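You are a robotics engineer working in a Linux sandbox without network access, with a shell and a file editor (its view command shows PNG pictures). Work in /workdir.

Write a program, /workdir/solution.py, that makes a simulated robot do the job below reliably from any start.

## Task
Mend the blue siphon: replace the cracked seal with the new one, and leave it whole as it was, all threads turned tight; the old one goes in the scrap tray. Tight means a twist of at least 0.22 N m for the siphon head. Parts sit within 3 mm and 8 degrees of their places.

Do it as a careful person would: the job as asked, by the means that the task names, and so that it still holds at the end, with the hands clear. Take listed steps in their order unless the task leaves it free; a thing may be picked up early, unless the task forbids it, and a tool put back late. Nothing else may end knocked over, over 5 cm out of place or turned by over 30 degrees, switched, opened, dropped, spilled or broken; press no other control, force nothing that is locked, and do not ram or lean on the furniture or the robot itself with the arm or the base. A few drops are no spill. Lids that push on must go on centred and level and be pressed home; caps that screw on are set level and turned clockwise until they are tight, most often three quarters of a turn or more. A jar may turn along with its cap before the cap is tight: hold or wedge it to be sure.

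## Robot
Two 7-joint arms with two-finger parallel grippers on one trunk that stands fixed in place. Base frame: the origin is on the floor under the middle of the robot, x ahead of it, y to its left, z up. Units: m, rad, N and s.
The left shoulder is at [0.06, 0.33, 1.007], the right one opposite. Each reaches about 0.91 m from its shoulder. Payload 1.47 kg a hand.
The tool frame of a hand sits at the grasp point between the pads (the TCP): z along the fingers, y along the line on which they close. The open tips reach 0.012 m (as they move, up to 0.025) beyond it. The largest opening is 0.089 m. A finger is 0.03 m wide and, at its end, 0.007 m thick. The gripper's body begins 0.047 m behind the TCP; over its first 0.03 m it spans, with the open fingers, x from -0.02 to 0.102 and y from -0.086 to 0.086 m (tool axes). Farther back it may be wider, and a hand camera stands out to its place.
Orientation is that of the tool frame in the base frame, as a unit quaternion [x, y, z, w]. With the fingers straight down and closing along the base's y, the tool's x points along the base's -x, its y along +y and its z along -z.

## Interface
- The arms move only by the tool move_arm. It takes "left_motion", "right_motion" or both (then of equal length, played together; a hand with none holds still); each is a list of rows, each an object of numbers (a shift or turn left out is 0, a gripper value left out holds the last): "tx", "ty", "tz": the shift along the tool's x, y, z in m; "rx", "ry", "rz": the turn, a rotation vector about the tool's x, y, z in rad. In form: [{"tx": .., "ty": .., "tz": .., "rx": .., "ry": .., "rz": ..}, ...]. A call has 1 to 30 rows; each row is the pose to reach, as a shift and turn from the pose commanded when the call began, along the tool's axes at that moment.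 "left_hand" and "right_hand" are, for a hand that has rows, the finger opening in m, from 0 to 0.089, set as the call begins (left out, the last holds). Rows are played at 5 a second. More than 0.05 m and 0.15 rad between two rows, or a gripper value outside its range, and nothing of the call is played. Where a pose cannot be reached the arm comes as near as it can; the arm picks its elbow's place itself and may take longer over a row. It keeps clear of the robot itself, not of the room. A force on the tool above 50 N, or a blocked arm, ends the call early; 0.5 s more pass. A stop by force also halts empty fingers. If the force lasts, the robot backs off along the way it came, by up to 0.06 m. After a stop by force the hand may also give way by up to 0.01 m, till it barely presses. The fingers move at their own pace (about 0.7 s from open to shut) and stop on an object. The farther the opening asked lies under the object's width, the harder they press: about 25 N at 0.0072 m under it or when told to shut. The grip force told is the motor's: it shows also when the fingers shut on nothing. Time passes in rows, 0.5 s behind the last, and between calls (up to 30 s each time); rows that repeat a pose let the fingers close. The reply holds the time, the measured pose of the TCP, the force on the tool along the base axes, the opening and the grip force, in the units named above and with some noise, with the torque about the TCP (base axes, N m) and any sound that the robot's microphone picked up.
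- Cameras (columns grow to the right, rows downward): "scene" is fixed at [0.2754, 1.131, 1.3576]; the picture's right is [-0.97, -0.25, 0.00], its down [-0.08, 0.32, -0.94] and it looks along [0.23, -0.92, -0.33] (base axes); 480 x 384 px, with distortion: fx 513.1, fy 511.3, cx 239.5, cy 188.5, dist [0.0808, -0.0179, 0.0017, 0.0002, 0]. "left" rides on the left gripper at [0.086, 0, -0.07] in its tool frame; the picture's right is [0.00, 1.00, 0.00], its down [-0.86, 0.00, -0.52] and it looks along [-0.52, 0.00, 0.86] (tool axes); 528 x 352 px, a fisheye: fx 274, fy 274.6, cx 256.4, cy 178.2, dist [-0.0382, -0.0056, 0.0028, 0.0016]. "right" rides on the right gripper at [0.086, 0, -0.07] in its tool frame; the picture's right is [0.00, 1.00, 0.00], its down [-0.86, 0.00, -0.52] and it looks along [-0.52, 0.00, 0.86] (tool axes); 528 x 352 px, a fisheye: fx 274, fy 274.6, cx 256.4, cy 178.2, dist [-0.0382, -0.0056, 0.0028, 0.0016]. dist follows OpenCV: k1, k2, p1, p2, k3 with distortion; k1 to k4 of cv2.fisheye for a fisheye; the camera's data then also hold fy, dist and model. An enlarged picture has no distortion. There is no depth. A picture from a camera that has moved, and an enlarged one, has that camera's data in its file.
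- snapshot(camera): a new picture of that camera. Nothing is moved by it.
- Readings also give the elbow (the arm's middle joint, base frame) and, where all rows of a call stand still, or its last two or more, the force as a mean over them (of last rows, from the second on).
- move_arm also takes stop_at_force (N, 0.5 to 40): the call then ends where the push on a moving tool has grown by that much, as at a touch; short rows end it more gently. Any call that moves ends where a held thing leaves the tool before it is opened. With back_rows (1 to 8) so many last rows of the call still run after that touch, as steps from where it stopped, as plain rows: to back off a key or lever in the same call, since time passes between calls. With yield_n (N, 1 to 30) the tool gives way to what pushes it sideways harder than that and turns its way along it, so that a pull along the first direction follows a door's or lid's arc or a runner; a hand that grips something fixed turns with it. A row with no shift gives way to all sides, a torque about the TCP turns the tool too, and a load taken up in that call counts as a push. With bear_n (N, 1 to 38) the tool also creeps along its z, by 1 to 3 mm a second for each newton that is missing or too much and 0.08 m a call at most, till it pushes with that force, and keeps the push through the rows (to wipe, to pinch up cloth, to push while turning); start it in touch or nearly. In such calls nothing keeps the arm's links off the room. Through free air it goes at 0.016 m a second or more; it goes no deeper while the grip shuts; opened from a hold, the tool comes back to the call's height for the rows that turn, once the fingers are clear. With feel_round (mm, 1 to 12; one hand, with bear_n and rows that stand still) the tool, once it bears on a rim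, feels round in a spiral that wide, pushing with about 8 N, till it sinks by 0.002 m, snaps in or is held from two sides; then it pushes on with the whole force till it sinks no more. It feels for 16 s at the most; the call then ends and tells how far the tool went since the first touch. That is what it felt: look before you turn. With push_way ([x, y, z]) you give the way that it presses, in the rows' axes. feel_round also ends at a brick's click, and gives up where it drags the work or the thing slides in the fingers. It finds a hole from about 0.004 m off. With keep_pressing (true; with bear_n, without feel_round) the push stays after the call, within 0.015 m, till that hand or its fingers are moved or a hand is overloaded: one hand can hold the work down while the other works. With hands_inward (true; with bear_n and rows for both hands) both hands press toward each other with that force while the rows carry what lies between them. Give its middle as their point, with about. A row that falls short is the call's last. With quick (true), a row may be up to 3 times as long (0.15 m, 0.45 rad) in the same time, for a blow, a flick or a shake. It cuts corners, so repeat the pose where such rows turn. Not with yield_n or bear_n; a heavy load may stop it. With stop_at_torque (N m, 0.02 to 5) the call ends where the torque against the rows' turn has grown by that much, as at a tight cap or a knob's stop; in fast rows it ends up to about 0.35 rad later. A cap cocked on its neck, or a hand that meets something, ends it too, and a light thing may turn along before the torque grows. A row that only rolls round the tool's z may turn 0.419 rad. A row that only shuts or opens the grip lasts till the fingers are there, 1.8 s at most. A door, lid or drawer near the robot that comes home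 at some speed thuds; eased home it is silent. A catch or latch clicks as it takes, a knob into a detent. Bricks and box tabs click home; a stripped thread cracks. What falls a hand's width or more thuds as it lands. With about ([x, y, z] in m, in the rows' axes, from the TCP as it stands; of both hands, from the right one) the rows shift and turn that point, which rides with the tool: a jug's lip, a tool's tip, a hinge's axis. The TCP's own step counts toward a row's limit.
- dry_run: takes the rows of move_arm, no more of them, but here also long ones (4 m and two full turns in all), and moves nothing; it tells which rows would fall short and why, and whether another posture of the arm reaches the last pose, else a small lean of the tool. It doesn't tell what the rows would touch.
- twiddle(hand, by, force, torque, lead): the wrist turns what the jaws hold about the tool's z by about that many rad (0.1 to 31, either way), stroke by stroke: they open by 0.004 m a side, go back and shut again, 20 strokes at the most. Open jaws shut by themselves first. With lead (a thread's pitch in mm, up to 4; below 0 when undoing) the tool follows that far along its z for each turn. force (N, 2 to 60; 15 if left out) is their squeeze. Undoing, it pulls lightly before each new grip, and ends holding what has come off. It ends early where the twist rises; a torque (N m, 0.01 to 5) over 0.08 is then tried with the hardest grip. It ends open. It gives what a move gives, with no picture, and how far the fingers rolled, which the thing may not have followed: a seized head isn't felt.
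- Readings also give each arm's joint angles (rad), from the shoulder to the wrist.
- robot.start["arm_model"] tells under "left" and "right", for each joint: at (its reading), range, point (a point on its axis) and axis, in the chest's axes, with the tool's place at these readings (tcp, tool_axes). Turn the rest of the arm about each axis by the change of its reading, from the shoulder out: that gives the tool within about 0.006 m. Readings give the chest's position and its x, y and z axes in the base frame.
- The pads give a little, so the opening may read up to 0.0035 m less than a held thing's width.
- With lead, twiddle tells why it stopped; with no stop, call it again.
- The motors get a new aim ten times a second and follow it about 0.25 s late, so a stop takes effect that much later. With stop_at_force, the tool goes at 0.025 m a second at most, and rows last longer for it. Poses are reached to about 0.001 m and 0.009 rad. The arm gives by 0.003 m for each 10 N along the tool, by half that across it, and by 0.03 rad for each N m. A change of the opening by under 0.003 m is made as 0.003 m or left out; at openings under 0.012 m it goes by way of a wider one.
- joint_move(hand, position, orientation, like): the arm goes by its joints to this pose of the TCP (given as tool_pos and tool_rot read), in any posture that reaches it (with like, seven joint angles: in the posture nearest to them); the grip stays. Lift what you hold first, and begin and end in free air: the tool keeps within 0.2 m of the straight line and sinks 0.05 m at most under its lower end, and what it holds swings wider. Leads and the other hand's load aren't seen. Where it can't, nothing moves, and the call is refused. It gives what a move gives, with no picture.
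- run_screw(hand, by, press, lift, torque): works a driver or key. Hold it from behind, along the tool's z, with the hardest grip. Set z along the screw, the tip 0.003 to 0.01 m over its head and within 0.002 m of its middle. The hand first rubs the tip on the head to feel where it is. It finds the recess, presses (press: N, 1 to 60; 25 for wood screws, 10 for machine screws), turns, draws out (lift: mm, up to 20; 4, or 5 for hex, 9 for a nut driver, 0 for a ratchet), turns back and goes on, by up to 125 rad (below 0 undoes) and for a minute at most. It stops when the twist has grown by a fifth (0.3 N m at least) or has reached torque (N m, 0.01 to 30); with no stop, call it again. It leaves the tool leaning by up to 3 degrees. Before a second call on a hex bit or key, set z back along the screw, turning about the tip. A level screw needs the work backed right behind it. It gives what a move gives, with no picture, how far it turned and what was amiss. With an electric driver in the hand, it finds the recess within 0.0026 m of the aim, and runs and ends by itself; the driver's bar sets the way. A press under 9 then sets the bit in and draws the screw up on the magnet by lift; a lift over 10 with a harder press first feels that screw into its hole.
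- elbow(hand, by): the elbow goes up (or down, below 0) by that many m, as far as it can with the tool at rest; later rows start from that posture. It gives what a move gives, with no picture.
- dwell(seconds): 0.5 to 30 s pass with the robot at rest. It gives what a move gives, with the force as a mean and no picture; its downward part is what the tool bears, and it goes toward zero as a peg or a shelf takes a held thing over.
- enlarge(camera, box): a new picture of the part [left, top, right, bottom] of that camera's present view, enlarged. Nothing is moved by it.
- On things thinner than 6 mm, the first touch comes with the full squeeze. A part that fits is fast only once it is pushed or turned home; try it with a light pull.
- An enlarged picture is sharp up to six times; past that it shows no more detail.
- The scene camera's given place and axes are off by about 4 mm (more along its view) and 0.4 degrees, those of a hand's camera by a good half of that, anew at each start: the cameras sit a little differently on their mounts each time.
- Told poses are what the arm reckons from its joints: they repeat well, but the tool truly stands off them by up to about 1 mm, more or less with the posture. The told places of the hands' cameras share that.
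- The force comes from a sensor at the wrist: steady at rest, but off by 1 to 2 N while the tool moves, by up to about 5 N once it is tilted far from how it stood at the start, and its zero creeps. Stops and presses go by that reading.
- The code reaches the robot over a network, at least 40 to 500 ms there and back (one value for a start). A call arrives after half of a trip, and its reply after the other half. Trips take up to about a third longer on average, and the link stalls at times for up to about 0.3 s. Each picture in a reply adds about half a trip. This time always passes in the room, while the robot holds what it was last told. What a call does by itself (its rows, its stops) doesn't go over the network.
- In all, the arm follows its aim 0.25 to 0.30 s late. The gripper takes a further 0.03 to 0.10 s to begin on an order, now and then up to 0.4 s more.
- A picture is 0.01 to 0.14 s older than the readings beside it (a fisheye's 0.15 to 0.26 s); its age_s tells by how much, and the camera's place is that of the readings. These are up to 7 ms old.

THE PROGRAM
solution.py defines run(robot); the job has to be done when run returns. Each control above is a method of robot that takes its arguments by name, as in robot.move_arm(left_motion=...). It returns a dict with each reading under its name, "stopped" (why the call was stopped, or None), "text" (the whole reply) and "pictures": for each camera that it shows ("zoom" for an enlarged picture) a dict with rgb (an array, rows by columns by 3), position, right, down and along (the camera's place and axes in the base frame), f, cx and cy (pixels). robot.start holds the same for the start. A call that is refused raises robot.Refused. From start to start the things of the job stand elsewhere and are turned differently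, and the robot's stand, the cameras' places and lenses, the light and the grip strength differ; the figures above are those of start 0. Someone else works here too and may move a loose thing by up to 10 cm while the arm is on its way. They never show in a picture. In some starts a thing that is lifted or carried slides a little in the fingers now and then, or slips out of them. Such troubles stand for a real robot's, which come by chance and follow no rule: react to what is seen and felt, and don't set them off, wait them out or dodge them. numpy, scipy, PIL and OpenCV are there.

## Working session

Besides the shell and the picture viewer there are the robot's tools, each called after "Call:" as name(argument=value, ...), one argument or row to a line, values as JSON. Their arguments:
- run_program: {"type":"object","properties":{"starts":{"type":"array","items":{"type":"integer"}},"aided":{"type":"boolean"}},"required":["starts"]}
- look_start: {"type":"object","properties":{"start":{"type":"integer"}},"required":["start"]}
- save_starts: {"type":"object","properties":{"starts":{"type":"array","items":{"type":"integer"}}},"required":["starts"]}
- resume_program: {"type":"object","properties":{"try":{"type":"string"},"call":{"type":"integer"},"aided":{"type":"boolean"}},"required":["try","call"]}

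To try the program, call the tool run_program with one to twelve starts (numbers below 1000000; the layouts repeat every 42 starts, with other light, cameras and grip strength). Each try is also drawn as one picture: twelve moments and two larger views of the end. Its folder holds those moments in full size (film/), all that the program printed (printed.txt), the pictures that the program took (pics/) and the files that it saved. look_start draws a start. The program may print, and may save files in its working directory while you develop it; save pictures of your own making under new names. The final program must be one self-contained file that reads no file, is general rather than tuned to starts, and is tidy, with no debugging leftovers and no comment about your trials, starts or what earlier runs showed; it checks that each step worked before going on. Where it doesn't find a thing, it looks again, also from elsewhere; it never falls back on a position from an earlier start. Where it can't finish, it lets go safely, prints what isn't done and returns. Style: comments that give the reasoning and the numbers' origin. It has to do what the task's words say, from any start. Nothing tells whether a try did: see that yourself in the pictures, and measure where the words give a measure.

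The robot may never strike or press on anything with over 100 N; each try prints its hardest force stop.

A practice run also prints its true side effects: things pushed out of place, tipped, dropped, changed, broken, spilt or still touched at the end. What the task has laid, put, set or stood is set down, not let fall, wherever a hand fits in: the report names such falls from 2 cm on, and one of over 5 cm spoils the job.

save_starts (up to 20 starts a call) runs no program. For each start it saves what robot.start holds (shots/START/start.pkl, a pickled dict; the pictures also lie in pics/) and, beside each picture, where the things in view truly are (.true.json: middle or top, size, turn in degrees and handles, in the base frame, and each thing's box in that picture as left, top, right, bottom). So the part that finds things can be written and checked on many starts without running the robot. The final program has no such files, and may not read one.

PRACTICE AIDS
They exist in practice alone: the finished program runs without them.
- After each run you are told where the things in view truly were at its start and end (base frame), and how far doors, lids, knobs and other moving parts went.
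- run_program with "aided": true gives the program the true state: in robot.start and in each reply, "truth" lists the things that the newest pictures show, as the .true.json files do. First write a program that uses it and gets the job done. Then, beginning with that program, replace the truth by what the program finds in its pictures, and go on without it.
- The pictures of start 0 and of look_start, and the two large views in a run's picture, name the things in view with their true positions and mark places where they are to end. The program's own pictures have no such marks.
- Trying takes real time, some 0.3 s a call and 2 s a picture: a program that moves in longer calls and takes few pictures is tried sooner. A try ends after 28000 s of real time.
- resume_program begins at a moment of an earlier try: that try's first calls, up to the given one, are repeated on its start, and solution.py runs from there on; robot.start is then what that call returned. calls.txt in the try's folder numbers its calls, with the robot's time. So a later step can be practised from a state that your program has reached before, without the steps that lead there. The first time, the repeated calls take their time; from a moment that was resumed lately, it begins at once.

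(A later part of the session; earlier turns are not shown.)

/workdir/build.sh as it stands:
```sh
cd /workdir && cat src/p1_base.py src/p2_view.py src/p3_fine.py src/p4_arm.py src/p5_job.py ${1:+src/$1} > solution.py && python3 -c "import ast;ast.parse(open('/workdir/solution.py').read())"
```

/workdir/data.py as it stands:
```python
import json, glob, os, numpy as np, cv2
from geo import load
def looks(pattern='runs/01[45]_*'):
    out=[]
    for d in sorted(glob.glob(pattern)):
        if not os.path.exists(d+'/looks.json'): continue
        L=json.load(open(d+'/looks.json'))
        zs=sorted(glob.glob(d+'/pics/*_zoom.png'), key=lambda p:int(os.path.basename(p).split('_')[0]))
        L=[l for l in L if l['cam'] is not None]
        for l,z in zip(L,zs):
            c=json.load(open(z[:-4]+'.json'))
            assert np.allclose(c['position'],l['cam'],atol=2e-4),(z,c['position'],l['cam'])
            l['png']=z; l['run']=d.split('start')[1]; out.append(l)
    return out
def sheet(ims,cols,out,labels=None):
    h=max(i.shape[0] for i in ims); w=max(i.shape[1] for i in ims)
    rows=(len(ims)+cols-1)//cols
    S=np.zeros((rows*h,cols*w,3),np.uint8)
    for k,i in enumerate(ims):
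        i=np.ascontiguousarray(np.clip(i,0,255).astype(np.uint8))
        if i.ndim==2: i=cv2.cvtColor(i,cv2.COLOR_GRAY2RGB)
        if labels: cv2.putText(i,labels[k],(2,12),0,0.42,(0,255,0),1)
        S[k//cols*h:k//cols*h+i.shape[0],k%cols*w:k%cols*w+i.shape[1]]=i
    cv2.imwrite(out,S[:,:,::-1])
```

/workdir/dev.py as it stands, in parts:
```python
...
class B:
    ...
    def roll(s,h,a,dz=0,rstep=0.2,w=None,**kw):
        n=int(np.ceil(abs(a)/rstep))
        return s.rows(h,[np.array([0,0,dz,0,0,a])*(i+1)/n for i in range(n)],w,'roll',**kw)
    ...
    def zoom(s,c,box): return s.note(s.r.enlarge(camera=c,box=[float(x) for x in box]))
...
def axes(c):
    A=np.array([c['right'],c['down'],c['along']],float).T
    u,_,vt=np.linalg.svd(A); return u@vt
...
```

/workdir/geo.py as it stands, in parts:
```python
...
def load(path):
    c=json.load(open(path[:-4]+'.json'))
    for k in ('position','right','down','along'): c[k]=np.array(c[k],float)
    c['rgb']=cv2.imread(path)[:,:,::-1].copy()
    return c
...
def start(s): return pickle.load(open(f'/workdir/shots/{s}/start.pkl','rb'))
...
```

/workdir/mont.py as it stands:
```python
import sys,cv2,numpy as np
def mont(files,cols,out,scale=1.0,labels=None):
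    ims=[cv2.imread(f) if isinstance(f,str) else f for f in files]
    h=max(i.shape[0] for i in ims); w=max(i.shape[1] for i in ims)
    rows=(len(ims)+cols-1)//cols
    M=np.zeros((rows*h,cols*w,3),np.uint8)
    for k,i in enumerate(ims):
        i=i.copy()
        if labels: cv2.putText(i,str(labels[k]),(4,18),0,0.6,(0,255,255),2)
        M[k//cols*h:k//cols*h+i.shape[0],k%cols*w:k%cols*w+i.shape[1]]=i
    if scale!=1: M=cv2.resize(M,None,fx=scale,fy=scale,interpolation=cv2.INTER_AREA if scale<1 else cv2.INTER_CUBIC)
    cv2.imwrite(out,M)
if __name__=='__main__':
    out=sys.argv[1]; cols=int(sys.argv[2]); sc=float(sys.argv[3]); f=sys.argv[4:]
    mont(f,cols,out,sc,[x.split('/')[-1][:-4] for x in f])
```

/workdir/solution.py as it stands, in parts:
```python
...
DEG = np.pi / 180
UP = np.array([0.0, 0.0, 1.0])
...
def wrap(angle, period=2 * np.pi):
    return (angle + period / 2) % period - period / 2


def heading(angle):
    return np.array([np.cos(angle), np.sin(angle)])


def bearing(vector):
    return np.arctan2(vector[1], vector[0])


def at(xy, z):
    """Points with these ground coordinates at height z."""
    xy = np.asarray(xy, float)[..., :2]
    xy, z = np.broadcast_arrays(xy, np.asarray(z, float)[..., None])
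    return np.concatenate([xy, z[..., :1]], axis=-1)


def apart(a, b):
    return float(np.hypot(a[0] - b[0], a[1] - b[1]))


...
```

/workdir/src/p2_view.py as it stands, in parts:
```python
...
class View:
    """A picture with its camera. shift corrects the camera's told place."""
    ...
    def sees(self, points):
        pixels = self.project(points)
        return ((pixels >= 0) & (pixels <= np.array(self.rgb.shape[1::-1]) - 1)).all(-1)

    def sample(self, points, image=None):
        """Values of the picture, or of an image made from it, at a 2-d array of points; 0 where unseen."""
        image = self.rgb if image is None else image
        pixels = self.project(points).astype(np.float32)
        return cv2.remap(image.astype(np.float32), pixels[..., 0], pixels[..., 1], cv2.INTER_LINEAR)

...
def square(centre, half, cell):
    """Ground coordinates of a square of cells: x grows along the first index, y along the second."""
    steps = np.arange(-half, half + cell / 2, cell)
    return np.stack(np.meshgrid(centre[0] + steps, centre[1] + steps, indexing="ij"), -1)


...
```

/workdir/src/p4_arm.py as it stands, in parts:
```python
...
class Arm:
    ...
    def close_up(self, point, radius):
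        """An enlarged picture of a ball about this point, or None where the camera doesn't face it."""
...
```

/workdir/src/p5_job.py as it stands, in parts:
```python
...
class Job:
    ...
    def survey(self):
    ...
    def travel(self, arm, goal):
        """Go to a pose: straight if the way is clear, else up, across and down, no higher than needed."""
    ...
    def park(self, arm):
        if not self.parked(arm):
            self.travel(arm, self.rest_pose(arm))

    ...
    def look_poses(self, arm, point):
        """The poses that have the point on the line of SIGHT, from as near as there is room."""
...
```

View /workdir/my/m.png

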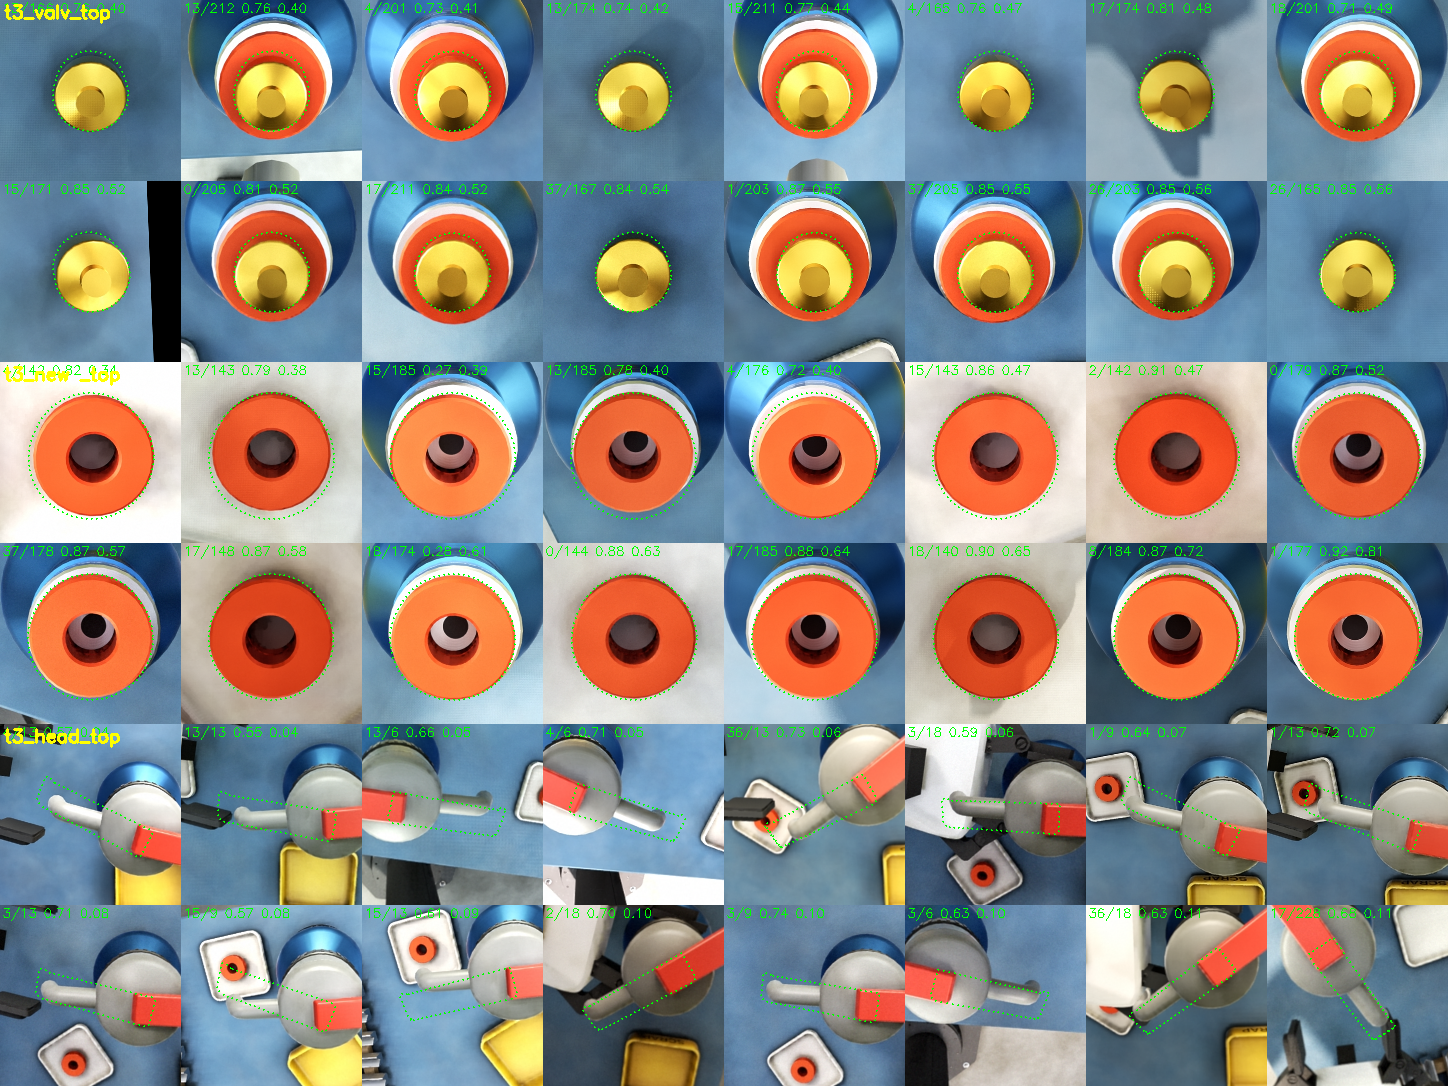

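```bash
cd /workdir && cat > src/p3_fine.py <<'EOF'
# ---------------------------------------------------------------------------------------------------------
# Measuring things from close by: a model's outline is laid onto the edges in the picture.
# ---------------------------------------------------------------------------------------------------------
def turned(*profile):
    """The corners of a round piece, from pairs of radius and height in mm."""
    circle = heading(np.arange(0, 360, 7.5) * DEG).T
    return np.concatenate([at(radius * circle, height) for radius, height in profile]) / 1000


def bar(width, *profile):
    """The corners of a flat piece, from its side view in mm."""
    return np.array([(x, side * width / 2, z) for x, z in profile for side in (-1, 1)]) / 1000


# A shape lists convex pieces under the tone that sets them off from what lies behind. Its frame is at the
# part's foot, with x toward the head's spout.
SEAL_PIECES = [turned((10.5, 0), (10.5, 7)), turned((16.8, 7), (16.8, 17.5))]
SHAPES = {
    "head": {"red": [bar(13, (1.6, 70.3), (-52.4, 63.4), (-51, 59), (3.2, 65.2)),
                     bar(13, (-52.4, 63.4), (-58.3, 53.6), (-56.5, 51.6), (-51, 59))],
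             "grey": [turned((24.5, 20), (24.5, 52), (23, 57), (20, 60.5), (10, 65))]},
    "valve": {"brass": [turned((6, 0), (6, 6)), turned((10.5, 6), (10.5, 17.5)), turned((4, 18), (4, 25))]},
    "new seal": {"red": SEAL_PIECES},
    "cracked seal": {"dark": SEAL_PIECES},
    "neck": {"bright": [turned((20, 0), (20, 14.5))]},
}
# A tone is the least of some weighted sums of log red, log green, log blue and 1. Logarithms make it the same
# in sun and shade; the weights make the step from the surroundings to the thing about 1 or more.
TONES = {"red": [(2, -2, 0, 0)], "brass": [(0, 2, -2, 0), (-3, 3, 0, 2.4)], "grey": [(3, 0, -3, 0)],
         "dark": [(0, 0, -2, 0)], "bright": [(2, 0, 0, 0)]}

Lie = namedtuple("Lie", "foot axes")        # how a part lies: the place of its foot and its axes


def standing(xy, z, yaw=0.0):
    return Lie(at(xy, z), Rotation.from_rotvec(yaw * UP).as_matrix())


def placed(points, lie):
    return lie.foot + points @ lie.axes.T


def corners(shape):
    return np.concatenate([piece for pieces in shape.values() for piece in pieces])


def extent(shape, lie):
    """The middle of a shape as it lies, and its radius about that."""
    points = placed(corners(shape), lie)
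    middle = (points.min(axis=0) + points.max(axis=0)) / 2
    return middle, np.linalg.norm(points - middle, axis=1).max()


class Patch:
    """What a view shows around a point, laid on the plane through that point that faces the camera."""

    def __init__(self, view, tones, centre, half, cell):
        self.eye, self.cell = view.position, cell
        self.depth = np.linalg.norm(centre - self.eye)
        along = (centre - self.eye) / self.depth
        right = np.cross(view.axes[:, 1], along)
        right /= np.linalg.norm(right)
        self.axes = np.stack([right, np.cross(along, right), along], axis=1)
        grid = square((0, 0), half, cell)[..., ::-1]
        self.corner = grid[0, 0]
        points = centre + grid @ self.axes[:, :2].T
        blur = max(0.5 * cell * view.picture["f"] / self.depth, 0.8)
        # 4 % of full brightness is added so that the grain in dark places doesn't count.
        logs = cv2.GaussianBlur(np.log(view.rgb.astype(np.float32) / 255 + 0.04), (0, 0), blur)
        logs = np.where(view.sees(points)[..., None], view.sample(points, logs), np.nan)
        self.images = {tone: np.min([logs @ np.float32(form[:3]) + form[3] for form in TONES[tone]], axis=0)
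                       for tone in tones}

    def flat(self, points):
        local = (points - self.eye) @ self.axes
        return (local[..., :2] / local[..., 2:] * self.depth - self.corner) / self.cell

    def ray(self, pixel):
        return self.axes @ np.r_[pixel * self.cell + self.corner, self.depth]

    def outline(self, pieces, lie, spacing):
        """Points on the pieces' common outline, their outward directions in the patch, and their weights.

        Lower edges weigh less: seen at a glancing angle, the wall above them mirrors what lies around it.
        """
        solids = [placed(piece, lie) for piece in pieces]
        flats = [self.flat(solid).astype(np.float32) for solid in solids]
        hulls = [cv2.convexHull(flat, returnPoints=False)[:, 0] for flat in flats]
        found = []
        for solid, flat, hull in zip(solids, flats, hulls):
            ring = np.r_[hull, hull[0]]
            sides = np.diff(flat[ring], axis=0)
            marks = np.r_[0, np.cumsum(np.linalg.norm(sides, axis=1))]
            along = np.arange(spacing / 2 / self.cell, marks[-1], spacing / self.cell)
            side = sides[np.searchsorted(marks, along) - 1]
            normals = side[:, ::-1] * [1, -1] / np.linalg.norm(side, axis=1, keepdims=True)
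            points = np.stack([np.interp(along, marks, values) for values in solid[ring].T], axis=1)
            weights = np.where(points[:, 2] > solid[:, 2].mean() - 0.005, 1.0, 0.25)
            free = [all(cv2.pointPolygonTest(f[h], tuple(pixel), False) < 0 for f, h in zip(flats, hulls))
                    for pixel in self.flat(points) + normals * 0.0005 / self.cell]
            found.append((points[free], normals[free], weights[free]))
        return map(np.concatenate, zip(*found))


def match(view, shape, lies, reach):
    """Which of the lies, shifted over level ground by up to reach, has most of its outline on edges."""
    cell, band = 0.001, 2           # the tone is compared 2 mm inside and outside the outline
    middle, size = extent(shape, lies[0])
    patch = Patch(view, shape, middle, 1.2 * reach + 2 * size + 0.01, cell)
    count = int(reach / cell)
    beyond = np.linalg.norm(square((0, 0), count, 1), axis=-1) > count
    best = (0.0, lies[0])
    for lie in lies:
        score, total = np.zeros(beyond.shape, np.float32), 0.0
        for tone, pieces in shape.items():
            points, normals, weights = patch.outline(pieces, lie, 0.002)
            pairs = patch.flat(points)[:, None] + np.array([[-band], [band]]) * normals[:, None]
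            for pair, weight in zip(np.rint(pairs).astype(int), weights):
                inner, outer = (patch.images[tone][v - count:v + count + 1, u - count:u + count + 1] for u, v in pair)
                score += weight * np.fmin(np.fmax(inner - outer, 0), 1)
            total += weights.sum()
        score = cv2.GaussianBlur(score / total, (0, 0), 1.0)
        score[beyond] = 0
        if score.max() > best[0]:
            shift = np.array(np.unravel_index(score.argmax(), score.shape))[::-1] - count
            middle = extent(shape, lie)[0]
            ray = patch.ray(patch.flat(middle) + shift)
            foot = lie.foot + patch.eye + ray * (middle[2] - patch.eye[2]) / ray[2] - middle
            best = (float(score.max()), Lie(foot, lie.axes))
    return best


def settle(views, shape, lie, freedoms, reaches=(0.003, 0.002, 0.001, 0.001)):
    """Draw the outline onto the nearest edges. Each row of freedoms is a shift and a turn that it may make.

    Returns the share of the outline that ends within 0.4 mm of an edge, and the lie.
    """
    cell = 0.0002
    middle, size = extent(shape, lie)
    patches = [Patch(view, shape, middle, size + 0.012, cell) for view in views]
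    for reach in reaches:
        pivot = extent(shape, lie)[0]
        offsets = np.arange(-round(reach / cell) - 1, round(reach / cell) + 2)
        found = []
        for patch in patches:
            for tone, pieces in shape.items():
                points, normals, weights = patch.outline(pieces, lie, 0.0006)
                pixels = patch.flat(points)
                probes = (pixels[:, None] + offsets[:, None] * normals[:, None]).astype(np.float32)
                profile = cv2.remap(patch.images[tone], probes[..., 0], probes[..., 1], cv2.INTER_LINEAR)
                fall = np.fmax(profile[:, :-2] - profile[:, 2:], 0)
                fall *= np.abs(np.arange(fall.shape[1]) - fall.argmax(axis=1)[:, None]) <= 2
                steps = fall.sum(axis=1) / 2
                misses = cell * (fall @ offsets[1:-1]) / (2 * steps + 1e-9)
                speeds = freedoms[:, None, :3] + np.cross(freedoms[:, None, 3:], points - pivot)
                slopes = ((patch.flat(points + 1e-5 * speeds) - pixels) * normals).sum(axis=-1).T * cell / 1e-5
                found.append((slopes, misses, np.minimum(steps, 1), weights))
        slopes, misses, steps, weights = map(np.concatenate, zip(*found))
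        amounts = np.zeros(len(freedoms))
        for spread in np.geomspace(reach, 0.0002, 8):        # edges of other things count less and less
            trust = np.sqrt(weights * steps / (1 + ((misses - slopes @ amounts) / spread)**2))
            amounts = np.linalg.lstsq(slopes * trust[:, None], misses * trust, rcond=1e-4)[0]
        shift, turn = np.split(amounts @ freedoms, 2)
        turn = Rotation.from_rotvec(turn).as_matrix()
        lie = Lie(pivot + turn @ (lie.foot - pivot) + shift, turn @ lie.axes)
    return np.average((np.abs(misses - slopes @ amounts) < 0.0004) & (steps > 0.25), weights=weights), lie


SLIDE, RISE, SPIN = np.eye(6)[:2], np.eye(6)[2:3], np.eye(6)[5:]


EOF
sed -i '/"brass": (29, 65/d' src/p2_view.py
sh build.sh && cat > t3.py <<'EOF'
from data import *
from solution import *
import sys,time
np.set_printoptions(precision=2,suppress=True,linewidth=200)
H={'valve':0.0125,'new seal':0.009,'cracked seal':0.009,'head':0.035,'neck':-0.074}
def draw(view,shape,lie,half,size=180):
    mid,_=extent(shape,lie); cell=2*half/size
    p=Patch(view,shape,mid,half,cell)
    g=square((0,0),half,cell)[...,::-1]
    im=view.sample(mid+g@p.axes[:,:2].T).astype(np.uint8).copy()
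    for pieces in shape.values():
        pts,n,w=p.outline(pieces,lie,cell*5)
        for (u,v),k in zip(p.flat(pts),w): cv2.circle(im,(int(round(u*16)),int(round(v*16))),8,(0,255,0) if k>.5 else (255,0,255),-1,cv2.LINE_8,4)
    return im
if __name__=='__main__':
  L=looks()
  rng=np.random.default_rng(0)
  for kind in sys.argv[1].split(','):
   for tag in sys.argv[2].split(','):
    res=[];ims=[];lab=[];t0=time.time()
    for l in L:
        if l['kind']!=kind or l['tag']!=tag or l['truth'].get('tilt',0)>3: continue
        t=np.array(l['truth']['centre']); view=View(load(l['png'])); foot=t[2]-H[kind]
        if apart(t,l['guess'])>0.026: continue
        sh=SHAPES[kind]
        g=np.array(l['guess'])+rng.uniform(-.008,.008,2)
        lies=[standing(g,foot,y) for y in (np.arange(0,360,10)*DEG if kind=='head' else [0])]
        s,lie=match(view,sh,lies,0.035 if kind=='head' else 0.025)
        c0=lie.foot[:2].copy()
        fr=np.r_[SLIDE,SPIN] if kind=='head' else SLIDE
        q,lie=settle([view],sh,lie,fr)
        q3,lie3=settle([view],sh,lie,np.r_[fr,RISE])
        e=lie.foot[:2]-t[:2]; dy=wrap(bearing(lie.axes[:,0])-l['truth']['yaw']*DEG)/DEG if kind=='head' else 0
        res.append([s,apart(c0,lie.foot)*1000,q,np.hypot(*e)*1000,dy,q3,(lie3.foot[2]-foot)*1000])
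        ims.append(draw(view,sh,lie,0.05 if kind=='head' else 0.026)); lab.append(f"{l['run']}/{l['call']} {s:.2f} {q:.2f}")
    res=np.array(res); print(kind,tag,len(res),'%.2fs'%((time.time()-t0)/len(res)),'[score coarse-fine q err dyaw q3 dz]'); print(' min',res.min(0),'\n med',np.median(res,0),'\n max',res.max(0))
    o=np.argsort(res[:,2])[:8]
    sheet([ims[i] for i in o],8,f'my/t3_{kind[:3]}_{tag}.png',[lab[i] for i in o])
EOF
python3 t3.py "valve,new seal,cracked seal,neck,head" top;  python3 mont.py my/m.png 1 1 my/t3_val_top.png my/t3_new_top.png my/t3_cra_top.png my/t3_nec_top.png my/t3_hea_top.png
```

```text
valve top 39 0.10s [score coarse-fine q err dyaw q3 dz]
 min [ 0.76  0.03  0.59  0.55  0.    0.82 -6.47] 
 med [ 0.95  0.57  0.89  2.12  0.    0.9  -1.27] 
 max [0.97 2.09 0.99 6.09 0.   0.99 4.52]
new seal top 25 0.11s [score coarse-fine q err dyaw q3 dz]
 min [ 0.94  0.15  0.45  0.89  0.    0.8  -6.15] 
 med [0.96 0.49 0.92 1.86 0.   1.   0.39] 
 max [0.98 1.2  1.   3.66 0.   1.   2.77]
cracked seal top 14 0.12s [score coarse-fine q err dyaw q3 dz]
 min [ 0.61  0.21  0.47  0.53  0.    0.86 -5.66] 
 med [0.87 0.59 0.91 1.81 0.   0.96 0.68] 
 max [0.93 1.32 0.98 3.6  0.   0.99 1.93]
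neck top 13 0.11s [score coarse-fine q err dyaw q3 dz]
 min [ 0.65  0.11  0.42  0.69  0.    0.72 -7.14] 
 med [ 0.92  0.47  0.73  2.02  0.    0.86 -1.36] 
 max [0.96 1.06 0.88 3.21 0.   0.97 0.99]
head top 101 0.43s [score coarse-fine q err dyaw q3 dz]
 min [ 0.52  0.09  0.26  0.17 -1.53  0.36 -7.16] 
 med [ 0.77  1.13  0.49  1.99  0.01  0.57 -1.58] 
 max [0.9  3.85 0.8  6.63 1.68 0.8  3.64]
```

View /workdir/my/m.png

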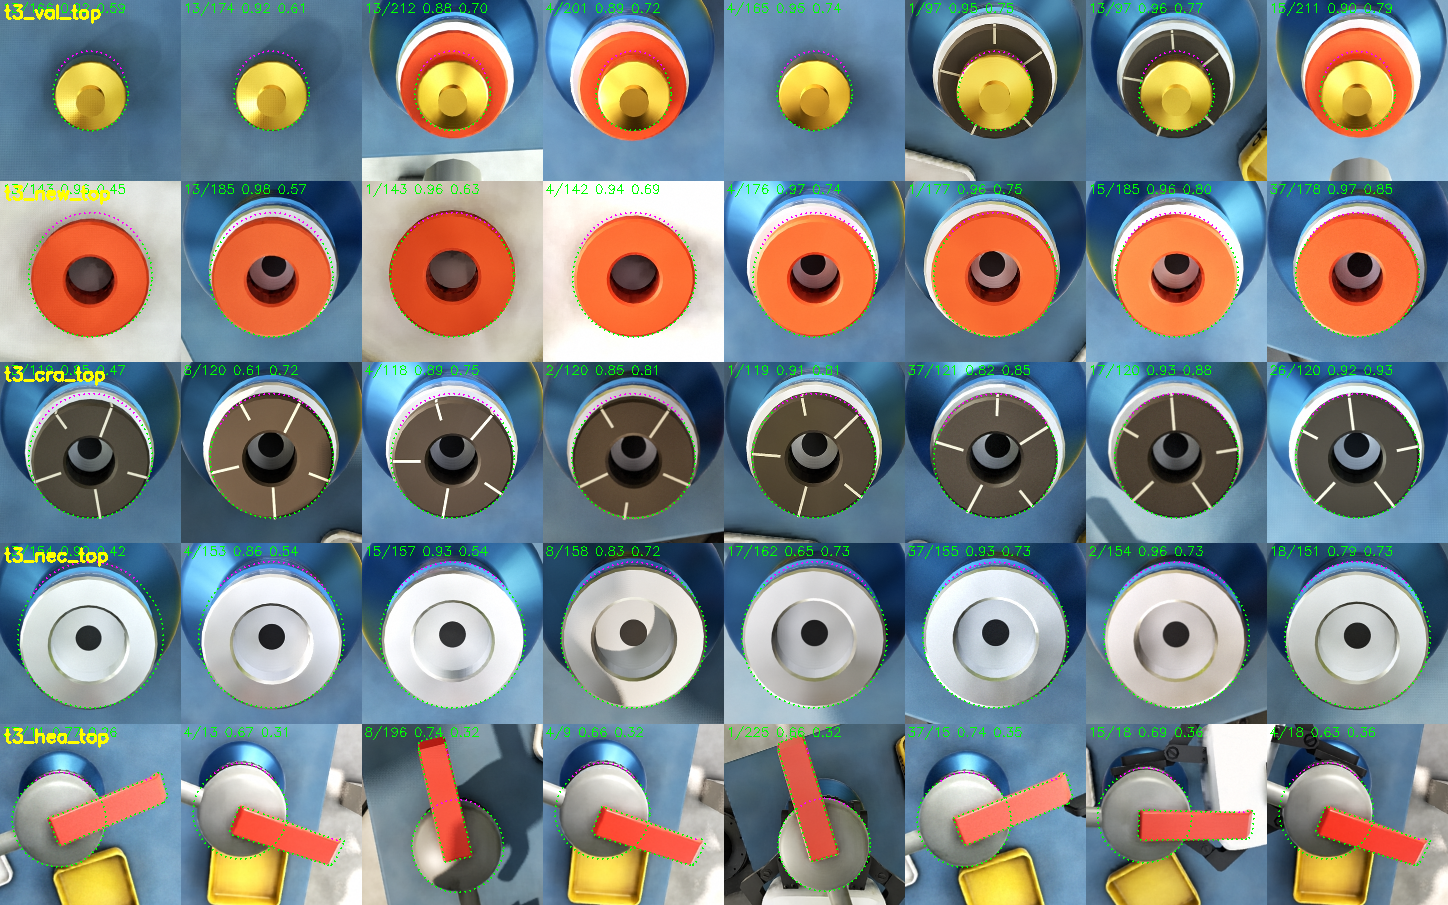

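```bash
cd /workdir && cat > t4.py <<'EOF'
from t3 import *
import pickle
L=looks()
F={"valve":{"brass":[turned((10.3,17),(10.3,17.8))]},"neck":{"bright":[turned((19.5,14.5),(19.5,15))]},
   "new seal":SHAPES["new seal"],"cracked seal":SHAPES["cracked seal"],"head":{"red":SHAPES["head"]["red"]},"body":{"grey":SHAPES["head"]["grey"]}}
out=[]
for l in L:
    if l['tag']!='top' or l['truth'].get('tilt',0)>3: continue
    kind=l['kind']; t=np.array(l['truth']['centre']); view=View(load(l['png'])); foot=t[2]-H[kind]
    foot={'valve':.923 if t[2]>.9 else .74,'new seal':.911 if t[2]>.9 else .744,'cracked seal':.911,'neck':.903}.get(kind,foot)
    if apart(t,l['guess'])>0.026: continue
    s,lie0=match(view,SHAPES[kind],[standing(t,foot,l['truth']['yaw']*DEG)],0.01)
    for k in [kind]+(['body'] if kind=='head' else []):
        q,lie=settle([view],F[k],lie0,np.r_[SLIDE,RISE,SPIN] if k=='head' else np.r_[SLIDE,RISE])
        out.append(dict(l,kind=k,q=q,lie=tuple(lie),foot=foot,eye=view.position,caxes=view.axes))
pickle.dump(out,open('my/fits.pkl','wb'))
runs=sorted({(o['run'],o['side']) for o in out})
kinds=['valve','cracked seal','neck','new seal','head','body']
T=[]
for r in runs:
    row=[np.median([(o['lie'][0][2]-o['foot'])*1000 for o in out if (o['run'],o['side'])==r and o['kind']==k] or [np.nan]) for k in kinds]
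    print(r,np.array(row)); T.append(row)
T=np.array(T); D=T-np.nanmean(T[:,[0,3]],axis=1,keepdims=True); print(np.nanmean(T,0),np.nanmean(D,0),np.nanstd(D,0))
for k in kinds: print(k,np.percentile([o['q'] for o in out if o['kind']==k],[0,10,50]))
EOF
python3 t4.py 2>&1 | grep -v Warn
```

```text
  T=np.array(T); D=T-np.nanmean(T[:,[0,3]],axis=1,keepdims=True); print(np.nanmean(T,0),np.nanmean(D,0),np.nanstd(D,0))
('0', 'left') [ 0.98 -0.2   0.13  0.25 -0.59 -1.43]
('1', 'left') [3.66 1.93 3.04 2.69 1.4  0.38]
('13', 'left') [-3.38 -5.66 -5.71 -5.18 -5.16 -6.8 ]
('15', 'right') [ 0.07 -1.18 -0.77 -1.46 -0.99 -3.31]
('17', 'left') [ 3.24  0.43   nan   nan -2.38 -1.52]
('17', 'right') [0.63  nan 1.41 0.38  nan  nan]
('18', 'right') [ 0.85 -0.08 -0.83  0.33 -1.06 -2.9 ]
('2', 'left') [ 0.33 -1.9  -0.37 -1.31 -4.   -1.3 ]
('26', 'right') [ 1.78  1.17  4.84  1.55  0.98 -1.19]
('3', 'left') [3.65 1.25  nan  nan 0.45 0.2 ]
('3', 'right') [ nan  nan 5.81 1.37  nan  nan]
('35', 'left') [ nan 0.94  nan  nan  nan  nan]
('35', 'right') [1.1   nan 1.57 0.83 5.43 0.84]
('36', 'left') [  nan   nan   nan   nan -2.2  -2.08]
('37', 'right') [ 2.04  1.51  2.28  1.07 -0.69 -0.81]
('4', 'left') [-2.59 -2.65 -2.45 -2.94 -4.76 -5.05]
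('8', 'left') [ 1.69  1.9   2.28  1.88  0.75 -0.67]
[ 1.   -0.2   0.86 -0.04 -0.92 -1.83] [ 0.32 -0.96  0.56 -0.35 -1.51 -2.5 ] [0.31 0.9  1.57 0.31 2.2  1.11]
valve [0.76 0.78 0.96]
cracked seal [0.86 0.88 0.96]
neck [0.57 0.73 0.84]
new seal [0.8  0.86 1.  ]
head [0.46 0.58 0.72]
body [0.12 0.35 0.6 ]
```

```bash
cd /workdir && cat > t5.py <<'EOF'
from t3 import *
import glob
z=sorted(glob.glob('runs/018_start8/pics/*zoom.png'))[3:]
ims=[]
for f in z[::2]:
    v=View(load(f)); lie=standing([.5618,.0437],.903,-99*DEG)
    s,lie=match(v,SHAPES['head'],[lie],0.01)
    q,lie=settle([v],SHAPES['head'],lie,np.r_[SLIDE,RISE,SPIN]); print(s,q,lie.foot*1000)
    ims.append(draw(v,SHAPES['head'],Lie(lie.foot,lie.axes),0.046,640))
sheet(ims,2,'my/m.png')
EOF
python3 t5.py
```

```text
0.7754235681094147 0.4330708661417323 [561.11  43.47 905.95]
0.813249278786292 0.5257032007759457 [562.95  44.24 905.31]
0.8086691661114795 0.6811023622047244 [563.97  43.9  905.08]
0.8660064694991323 0.7444870565675935 [563.66  42.31 906.17]
```

View /workdir/my/m.png

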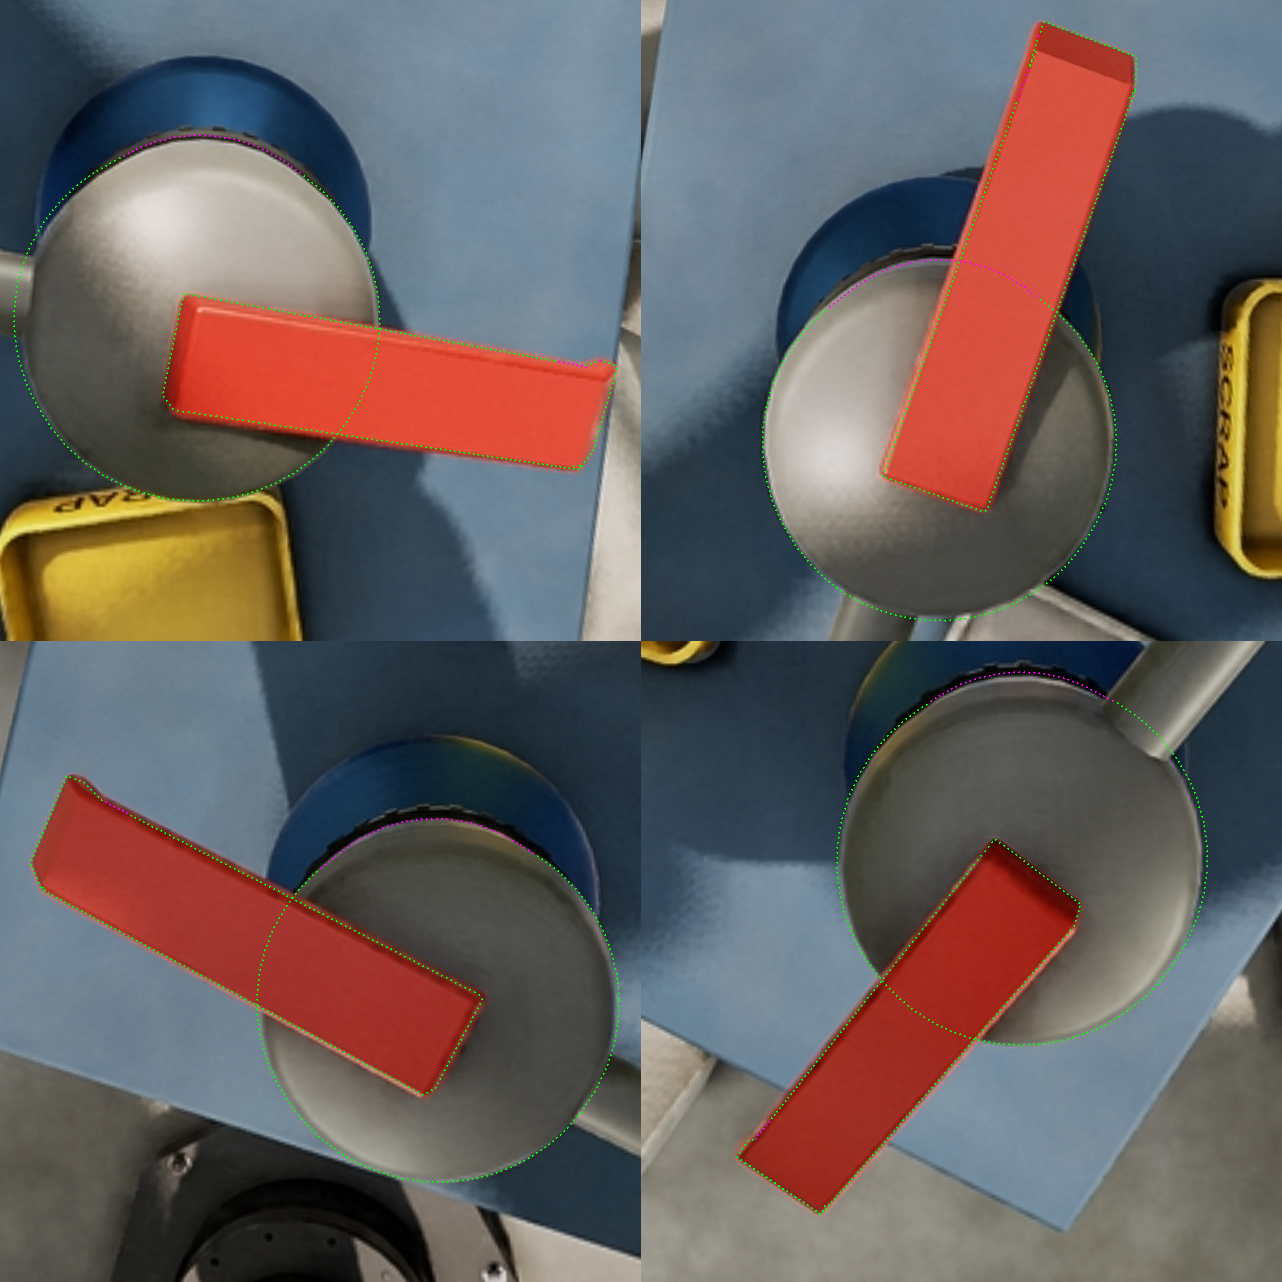

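```bash
cd /workdir && cat > t6.py <<'EOF'
from t3 import *
import glob,pickle
from scipy.optimize import least_squares
from scipy.sparse import lil_matrix
def shape(p):
    w,ax,az,bx,bz,cx,cz,fx,fz,r0,r1,r2,r3,ez=p
    return {"red":[bar(w,(ax,az),(bx,bz),(-51,ez),(fx,fz)),bar(w,(bx,bz),(cx,cz),(-56.5,51.6),(-51,ez))],
            "grey":[turned((r0,20),(r0,49),(r1,54),(r2,58),(r3,61),(10,65))]}
P0=np.array([14,1.6,70.3,-52.4,63.4,-58.3,53.6,3.2,65.2,24.3,23.8,22.4,19,59]); P=P0.copy()
fits=pickle.load(open('my/fits.pkl','rb'))
dz={}
for o in fits:
    if o['kind'] in('valve','new seal'): dz.setdefault((o['run'],o['side']),[]).append(o['lie'][0][2]-o['foot'])
items=[]; seen=set()
for l in looks():
    if l['kind']!='head' or l['tag'] not in('top','hover','left') or l['truth'].get('tilt',0)>1 or (l['run'],l['side']) not in dz: continue
    t=np.array(l['truth']['centre']); key=(l['run'],l['tag'],round(t[2],2),round(np.arctan2(l['axes'][0][1],l['axes'][1][1]),1))
    if key in seen or apart(t,l['guess'])>.012 or (t[2]>.94): continue
    seen.add(key)
    foot=.903 if t[2]>.9 else .74
    items.append([View(load(l['png'])),standing(t,foot,l['truth']['yaw']*DEG),foot+np.mean(dz[l['run'],l['side']]) if l['tag']=='top' else None])
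z=sorted(glob.glob('runs/018_start8/pics/*zoom.png'))
for f in z[3:]: items.append([View(load(f)),standing([.5618,.0437],.903,-99*DEG),.903+np.mean(dz['8','left'])])
items.append([View(load(z[0])),standing([.5618,.0437],.903,-99*DEG),None])
print(len(items))
for it in items[:-1]: it[1]=match(it[0],shape(P),[it[1]],0.008)[1]
def edges(view,sh,lie):
    mid,size=extent(sh,lie); pa=Patch(view,sh,mid,size+.012,.0002); out={}
    off=np.arange(-6,7)
    for tone,pieces in sh.items():
        pts,n,w=pa.outline(pieces,lie,.0012); px=pa.flat(pts)
        pr=(px[:,None]+off[:,None]*n[:,None]).astype(np.float32)
        prof=cv2.remap(pa.images[tone],pr[...,0],pr[...,1],cv2.INTER_LINEAR)
        fall=np.fmax(prof[:,:-2]-prof[:,2:],0); fall*=np.abs(np.arange(fall.shape[1])-fall.argmax(1)[:,None])<=2
        st=fall.sum(1)/2; m=fall@off[1:-1]/(2*st+1e-9); k=(st>.4)
        out[tone]=((px+m[:,None]*n)[k],w[k])
    pa.images=None
    return pa,out
def dist(pa,pieces,lie,e):
    D=[]
    for piece in pieces:
        f=pa.flat(placed(piece,lie)); h=f[cv2.convexHull(f.astype(np.float32),returnPoints=False)[:,0]]
        s=np.roll(h,-1,0)-h; n=s[:,::-1]*[1,-1]/np.linalg.norm(s,axis=1,keepdims=True)
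        D.append((e@n.T-(h*n).sum(1)).max(1))
    return np.min(D,0)*.2
for rnd in range(3):
    sh=shape(P); Q=[]
    for it in items:
        q,it[1]=settle([it[0]],sh,it[1],np.r_[SLIDE,RISE,SPIN]); Q.append(q)
    print('q',np.percentile(Q,[0,10,50]),'dz',np.mean([it[1].foot[2]-it[2] for it in items if it[2]])*1000,np.std([it[1].foot[2]-it[2] for it in items if it[2]])*1000)
    E=[edges(it[0],sh,it[1]) for it in items]
    def res(p,i,d):
        sh=shape(p); lie=items[i][1]; lie=Lie(lie.foot+d[:3]/1000,Rotation.from_rotvec(UP*d[3]/50).as_matrix()@lie.axes)
        pa,ed=E[i]
        return np.concatenate([dist(pa,sh[t],lie,ed[t][0])*np.sqrt(ed[t][1]) for t in sh]+[[0.5*(lie.foot[2]-items[i][2])*1000 if items[i][2] else 0]])
    Dp=np.zeros((len(items),4))
    for _ in range(4):
        A=np.eye(len(P))*0.3; b=0.3*(P0-P); keep=[]
        for i in range(len(items)):
            r=res(P,i,Dp[i]); w=1/(1+(r/.2)**2); w[-1]=1
            Jp=np.stack([(res(P+.02*e,i,Dp[i])-r)/.02 for e in np.eye(len(P))],1); Jd=np.stack([(res(P,i,Dp[i]+.02*e)-r)/.02 for e in np.eye(4)],1)
            Hd=np.linalg.inv(Jd.T@(Jd*w[:,None])); C=Jp.T@(Jd*w[:,None]); gd=-Jd.T@(w*r)
            A+=Jp.T@(Jp*w[:,None])-C@Hd@C.T; b+=-Jp.T@(w*r)-C@Hd@gd; keep.append((Hd,C,gd))
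        dp=np.linalg.solve(A,b); P=P+dp
        for i,(Hd,C,gd) in enumerate(keep): Dp[i]+=Hd@(gd-C.T@dp)
    print(P)
EOF
time python3 t6.py
```

```text
78
q [0.44 0.57 0.7 ] dz -2.1339944600012934 1.3952118256518773
[ 13.64   1.78  70.43 -51.28  63.88 -56.84  53.88   3.52  65.27  24.3   23.38  22.22  19.31  59.52]
q [0.46 0.64 0.73] dz -0.34758665496789526 1.340021061489578
[ 13.58   1.57  70.91 -51.05  64.4  -56.69  53.87   3.54  65.7   24.31  23.37  22.33  19.74  60.34]
q [0.51 0.65 0.74] dz -0.37892123374593323 1.3536159692933794
[ 13.53   1.45  71.2  -50.99  64.57 -56.58  53.99   3.54  65.96  24.3   23.36  22.38  19.92  60.45]
real	0m43.649s
user	0m39.335s
sys	0m4.477s
```

```bash
cd /workdir && cat > src/x.py <<'EOF'
import json
def run(robot):
    job=Job(robot); job.survey()
    arm,oth=sorted(job.arms,key=lambda a:apart(a.shoulder,job.flask))
    job.park(oth)
    T={t['name']:t for t in robot.start['truth']}
    out=[]
    for name,kind,foot,top,rad in (('siphon head','head',.903,.052,.07),('new seal','new seal',.744,.018,.032)):
        c=at(T[name]['centre'],foot+top)
        poses=job.look_poses(arm,c)[::3]
        if kind!='head': poses=poses[::-1]
        for p in poses:
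            job.travel(arm,p)
            v=arm.close_up(c,rad)
            out.append(dict(call=0,side=arm.side,kind=kind,tag='top',guess=list(c[:2]),z=c[2],truth=T[name],pos=arm.pos.tolist(),axes=arm.axes.tolist(),cam=list(map(float,v.picture['position']))))
    json.dump(out,open('looks.json','w'))
EOF
sh build.sh x.py; head -c 600 runs/018_start8/calls.txt
```

```text
1 5.1 s move_arm
2 9.5 s move_arm
3 11.9 s move_arm
4 13.2 s move_arm
5 13.3 s enlarge
6 13.5 s enlarge
7 13.7 s enlarge
8 16.2 s move_arm
9 18.1 s move_arm
10 18.9 s move_arm
11 19.1 s enlarge
12 20.8 s move_arm
13 21.7 s move_arm
14 21.8 s enlarge
15 23.6 s move_arm
16 24.5 s move_arm
17 24.6 s enlarge
18 26.5 s move_arm
19 27.4 s move_arm
20 27.5 s enlarge
21 29.2 s move_arm
22 30.1 s move_arm
23 30.2 s enlarge
24 31.9 s move_arm
25 32.8 s move_arm
26 32.9 s enlarge
27 34.7 s move_arm
28 35.5 s move_arm
29 35.7 s enlarge
30 37.4 s move_arm
31 38.3 s move_arm
32 38.4 s enlarge
```

Call:
run_program(
  starts=[13,26,2],
  aided=true,
)

```text
start 13: the program ran to its end; ended at 48 s after 47 calls; force stops 0; side effects: none; picture: runs/019_start13/film.png
truly, at the start (base frame, m): siphon flask middle [0.501, 0.158, 0.829], turned -84.0 degrees; new seal middle [0.49, -0.067, 0.753], turned -88.0 degrees; siphon head middle [0.501, 0.157, 0.938], turned -84.0 degrees; scrap top [0.64, 0.155, 0.744], turned -90.0 degrees; spares dish middle [0.49, -0.067, 0.746], turned -88.0 degrees; grate bar middle [0.434, -0.28, 0.757], turned 0.0 degrees; grate bar middle [0.47, -0.28, 0.757], turned 0.0 degrees
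truly, at the end (base frame, m): siphon flask middle [0.501, 0.158, 0.829], turned -84.0 degrees; new seal middle [0.49, -0.067, 0.753], turned -88.0 degrees; siphon head middle [0.501, 0.157, 0.938], turned -84.0 degrees; scrap top [0.64, 0.155, 0.744], turned -90.0 degrees; spares dish middle [0.49, -0.067, 0.746], turned -88.0 degrees; grate bar middle [0.542, -0.28, 0.757], turned 0.0 degrees; grate bar middle [0.578, -0.28, 0.757], turned 0.0 degrees; grate bar middle [0.506, -0.28, 0.757], turned 0.0 degrees; bar rest middle [0.56, -0.28, 0.746], turned -90.0 degrees; grate bar middle [0.614, -0.28, 0.757], turned 0.0 degrees; grate bar middle [0.47, -0.28, 0.757], turned 0.0 degrees; grate bar middle [0.65, -0.28, 0.757], turned 0.0 degrees; grate bar middle [0.434, -0.28, 0.757], turned 0.0 degrees; grate bar middle [0.686, -0.28, 0.757], turned 0.0 degrees; scrap tray middle [0.64, 0.155, 0.754], turned -90.0 degrees; siphon leaflet middle [0.912, 0.01, 0.873], turned -90.0 degrees

start 26: the program ran to its end; ended at 59 s after 38 calls; force stops 0; side effects: none; picture: runs/019_start26/film.png
truly, at the start (base frame, m): siphon flask middle [0.684, -0.105, 0.829], turned -85.0 degrees; new seal middle [0.515, -0.211, 0.753], turned -91.0 degrees; siphon head middle [0.684, -0.105, 0.938], turned -85.0 degrees; scrap top [0.508, -0.056, 0.744], turned 153.0 degrees; spares dish middle [0.515, -0.211, 0.746], turned -91.0 degrees; grate bar middle [0.484, -0.38, 0.757], turned 0.0 degrees; scrap tray middle [0.508, -0.056, 0.754], turned 153.0 degrees
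truly, at the end (base frame, m): siphon flask middle [0.684, -0.105, 0.829], turned -85.0 degrees; new seal middle [0.515, -0.211, 0.753], turned -91.0 degrees; siphon head middle [0.684, -0.105, 0.938], turned -85.0 degrees; scrap top [0.508, -0.056, 0.744], turned 153.0 degrees; spares dish middle [0.515, -0.211, 0.746], turned -91.0 degrees; scrap tray middle [0.508, -0.056, 0.754], turned 153.0 degrees; grate bar middle [0.556, -0.38, 0.757], turned 0.0 degrees; grate bar middle [0.52, -0.38, 0.757], turned 0.0 degrees; grate bar middle [0.592, -0.38, 0.757], turned 0.0 degrees; bar rest middle [0.61, -0.38, 0.746], turned -90.0 degrees; grate bar middle [0.484, -0.38, 0.757], turned 0.0 degrees; grate bar middle [0.628, -0.38, 0.757], turned 0.0 degrees; grate bar middle [0.664, -0.38, 0.757], turned 0.0 degrees; grate bar middle [0.7, -0.38, 0.757], turned 0.0 degrees; grate bar middle [0.736, -0.38, 0.757], turned 0.0 degrees; firebrick middle [0.478, -0.533, 0.751], turned 0.0 degrees

start 2: the program ran to its end; ended at 75 s after 47 calls; force stops 0; side effects: none; picture: runs/019_start2/film.png
truly, at the start (base frame, m): siphon flask middle [0.5, 0.188, 0.829], turned -52.0 degrees; new seal middle [0.607, -0.04, 0.753], turned -94.0 degrees; siphon head middle [0.501, 0.187, 0.938], turned -52.0 degrees; scrap top [0.69, 0.205, 0.744], turned -90.0 degrees
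truly, at the end (base frame, m): siphon flask middle [0.5, 0.188, 0.829], turned -52.0 degrees; new seal middle [0.607, -0.04, 0.753], turned -94.0 degrees; siphon head middle [0.501, 0.187, 0.938], turned -52.0 degrees; scrap top [0.69, 0.205, 0.744], turned -90.0 degrees; spares dish middle [0.607, -0.04, 0.746], turned -94.0 degrees; grate bar middle [0.664, -0.23, 0.757], turned 0.0 degrees; grate bar middle [0.628, -0.23, 0.757], turned 0.0 degrees; grate bar middle [0.7, -0.23, 0.757], turned 0.0 degrees; bar rest middle [0.61, -0.23, 0.746], turned -90.0 degrees; grate bar middle [0.592, -0.23, 0.757], turned 0.0 degrees; grate bar middle [0.736, -0.23, 0.757], turned 0.0 degrees; grate bar middle [0.556, -0.23, 0.757], turned 0.0 degrees; grate bar middle [0.52, -0.23, 0.757], turned 0.0 degrees; siphon leaflet middle [0.893, 0.06, 0.873], turned -87.0 degrees; scrap tray middle [0.69, 0.205, 0.754], turned -90.0 degrees; grate bar middle [0.484, -0.23, 0.757], turned 0.0 degrees
```

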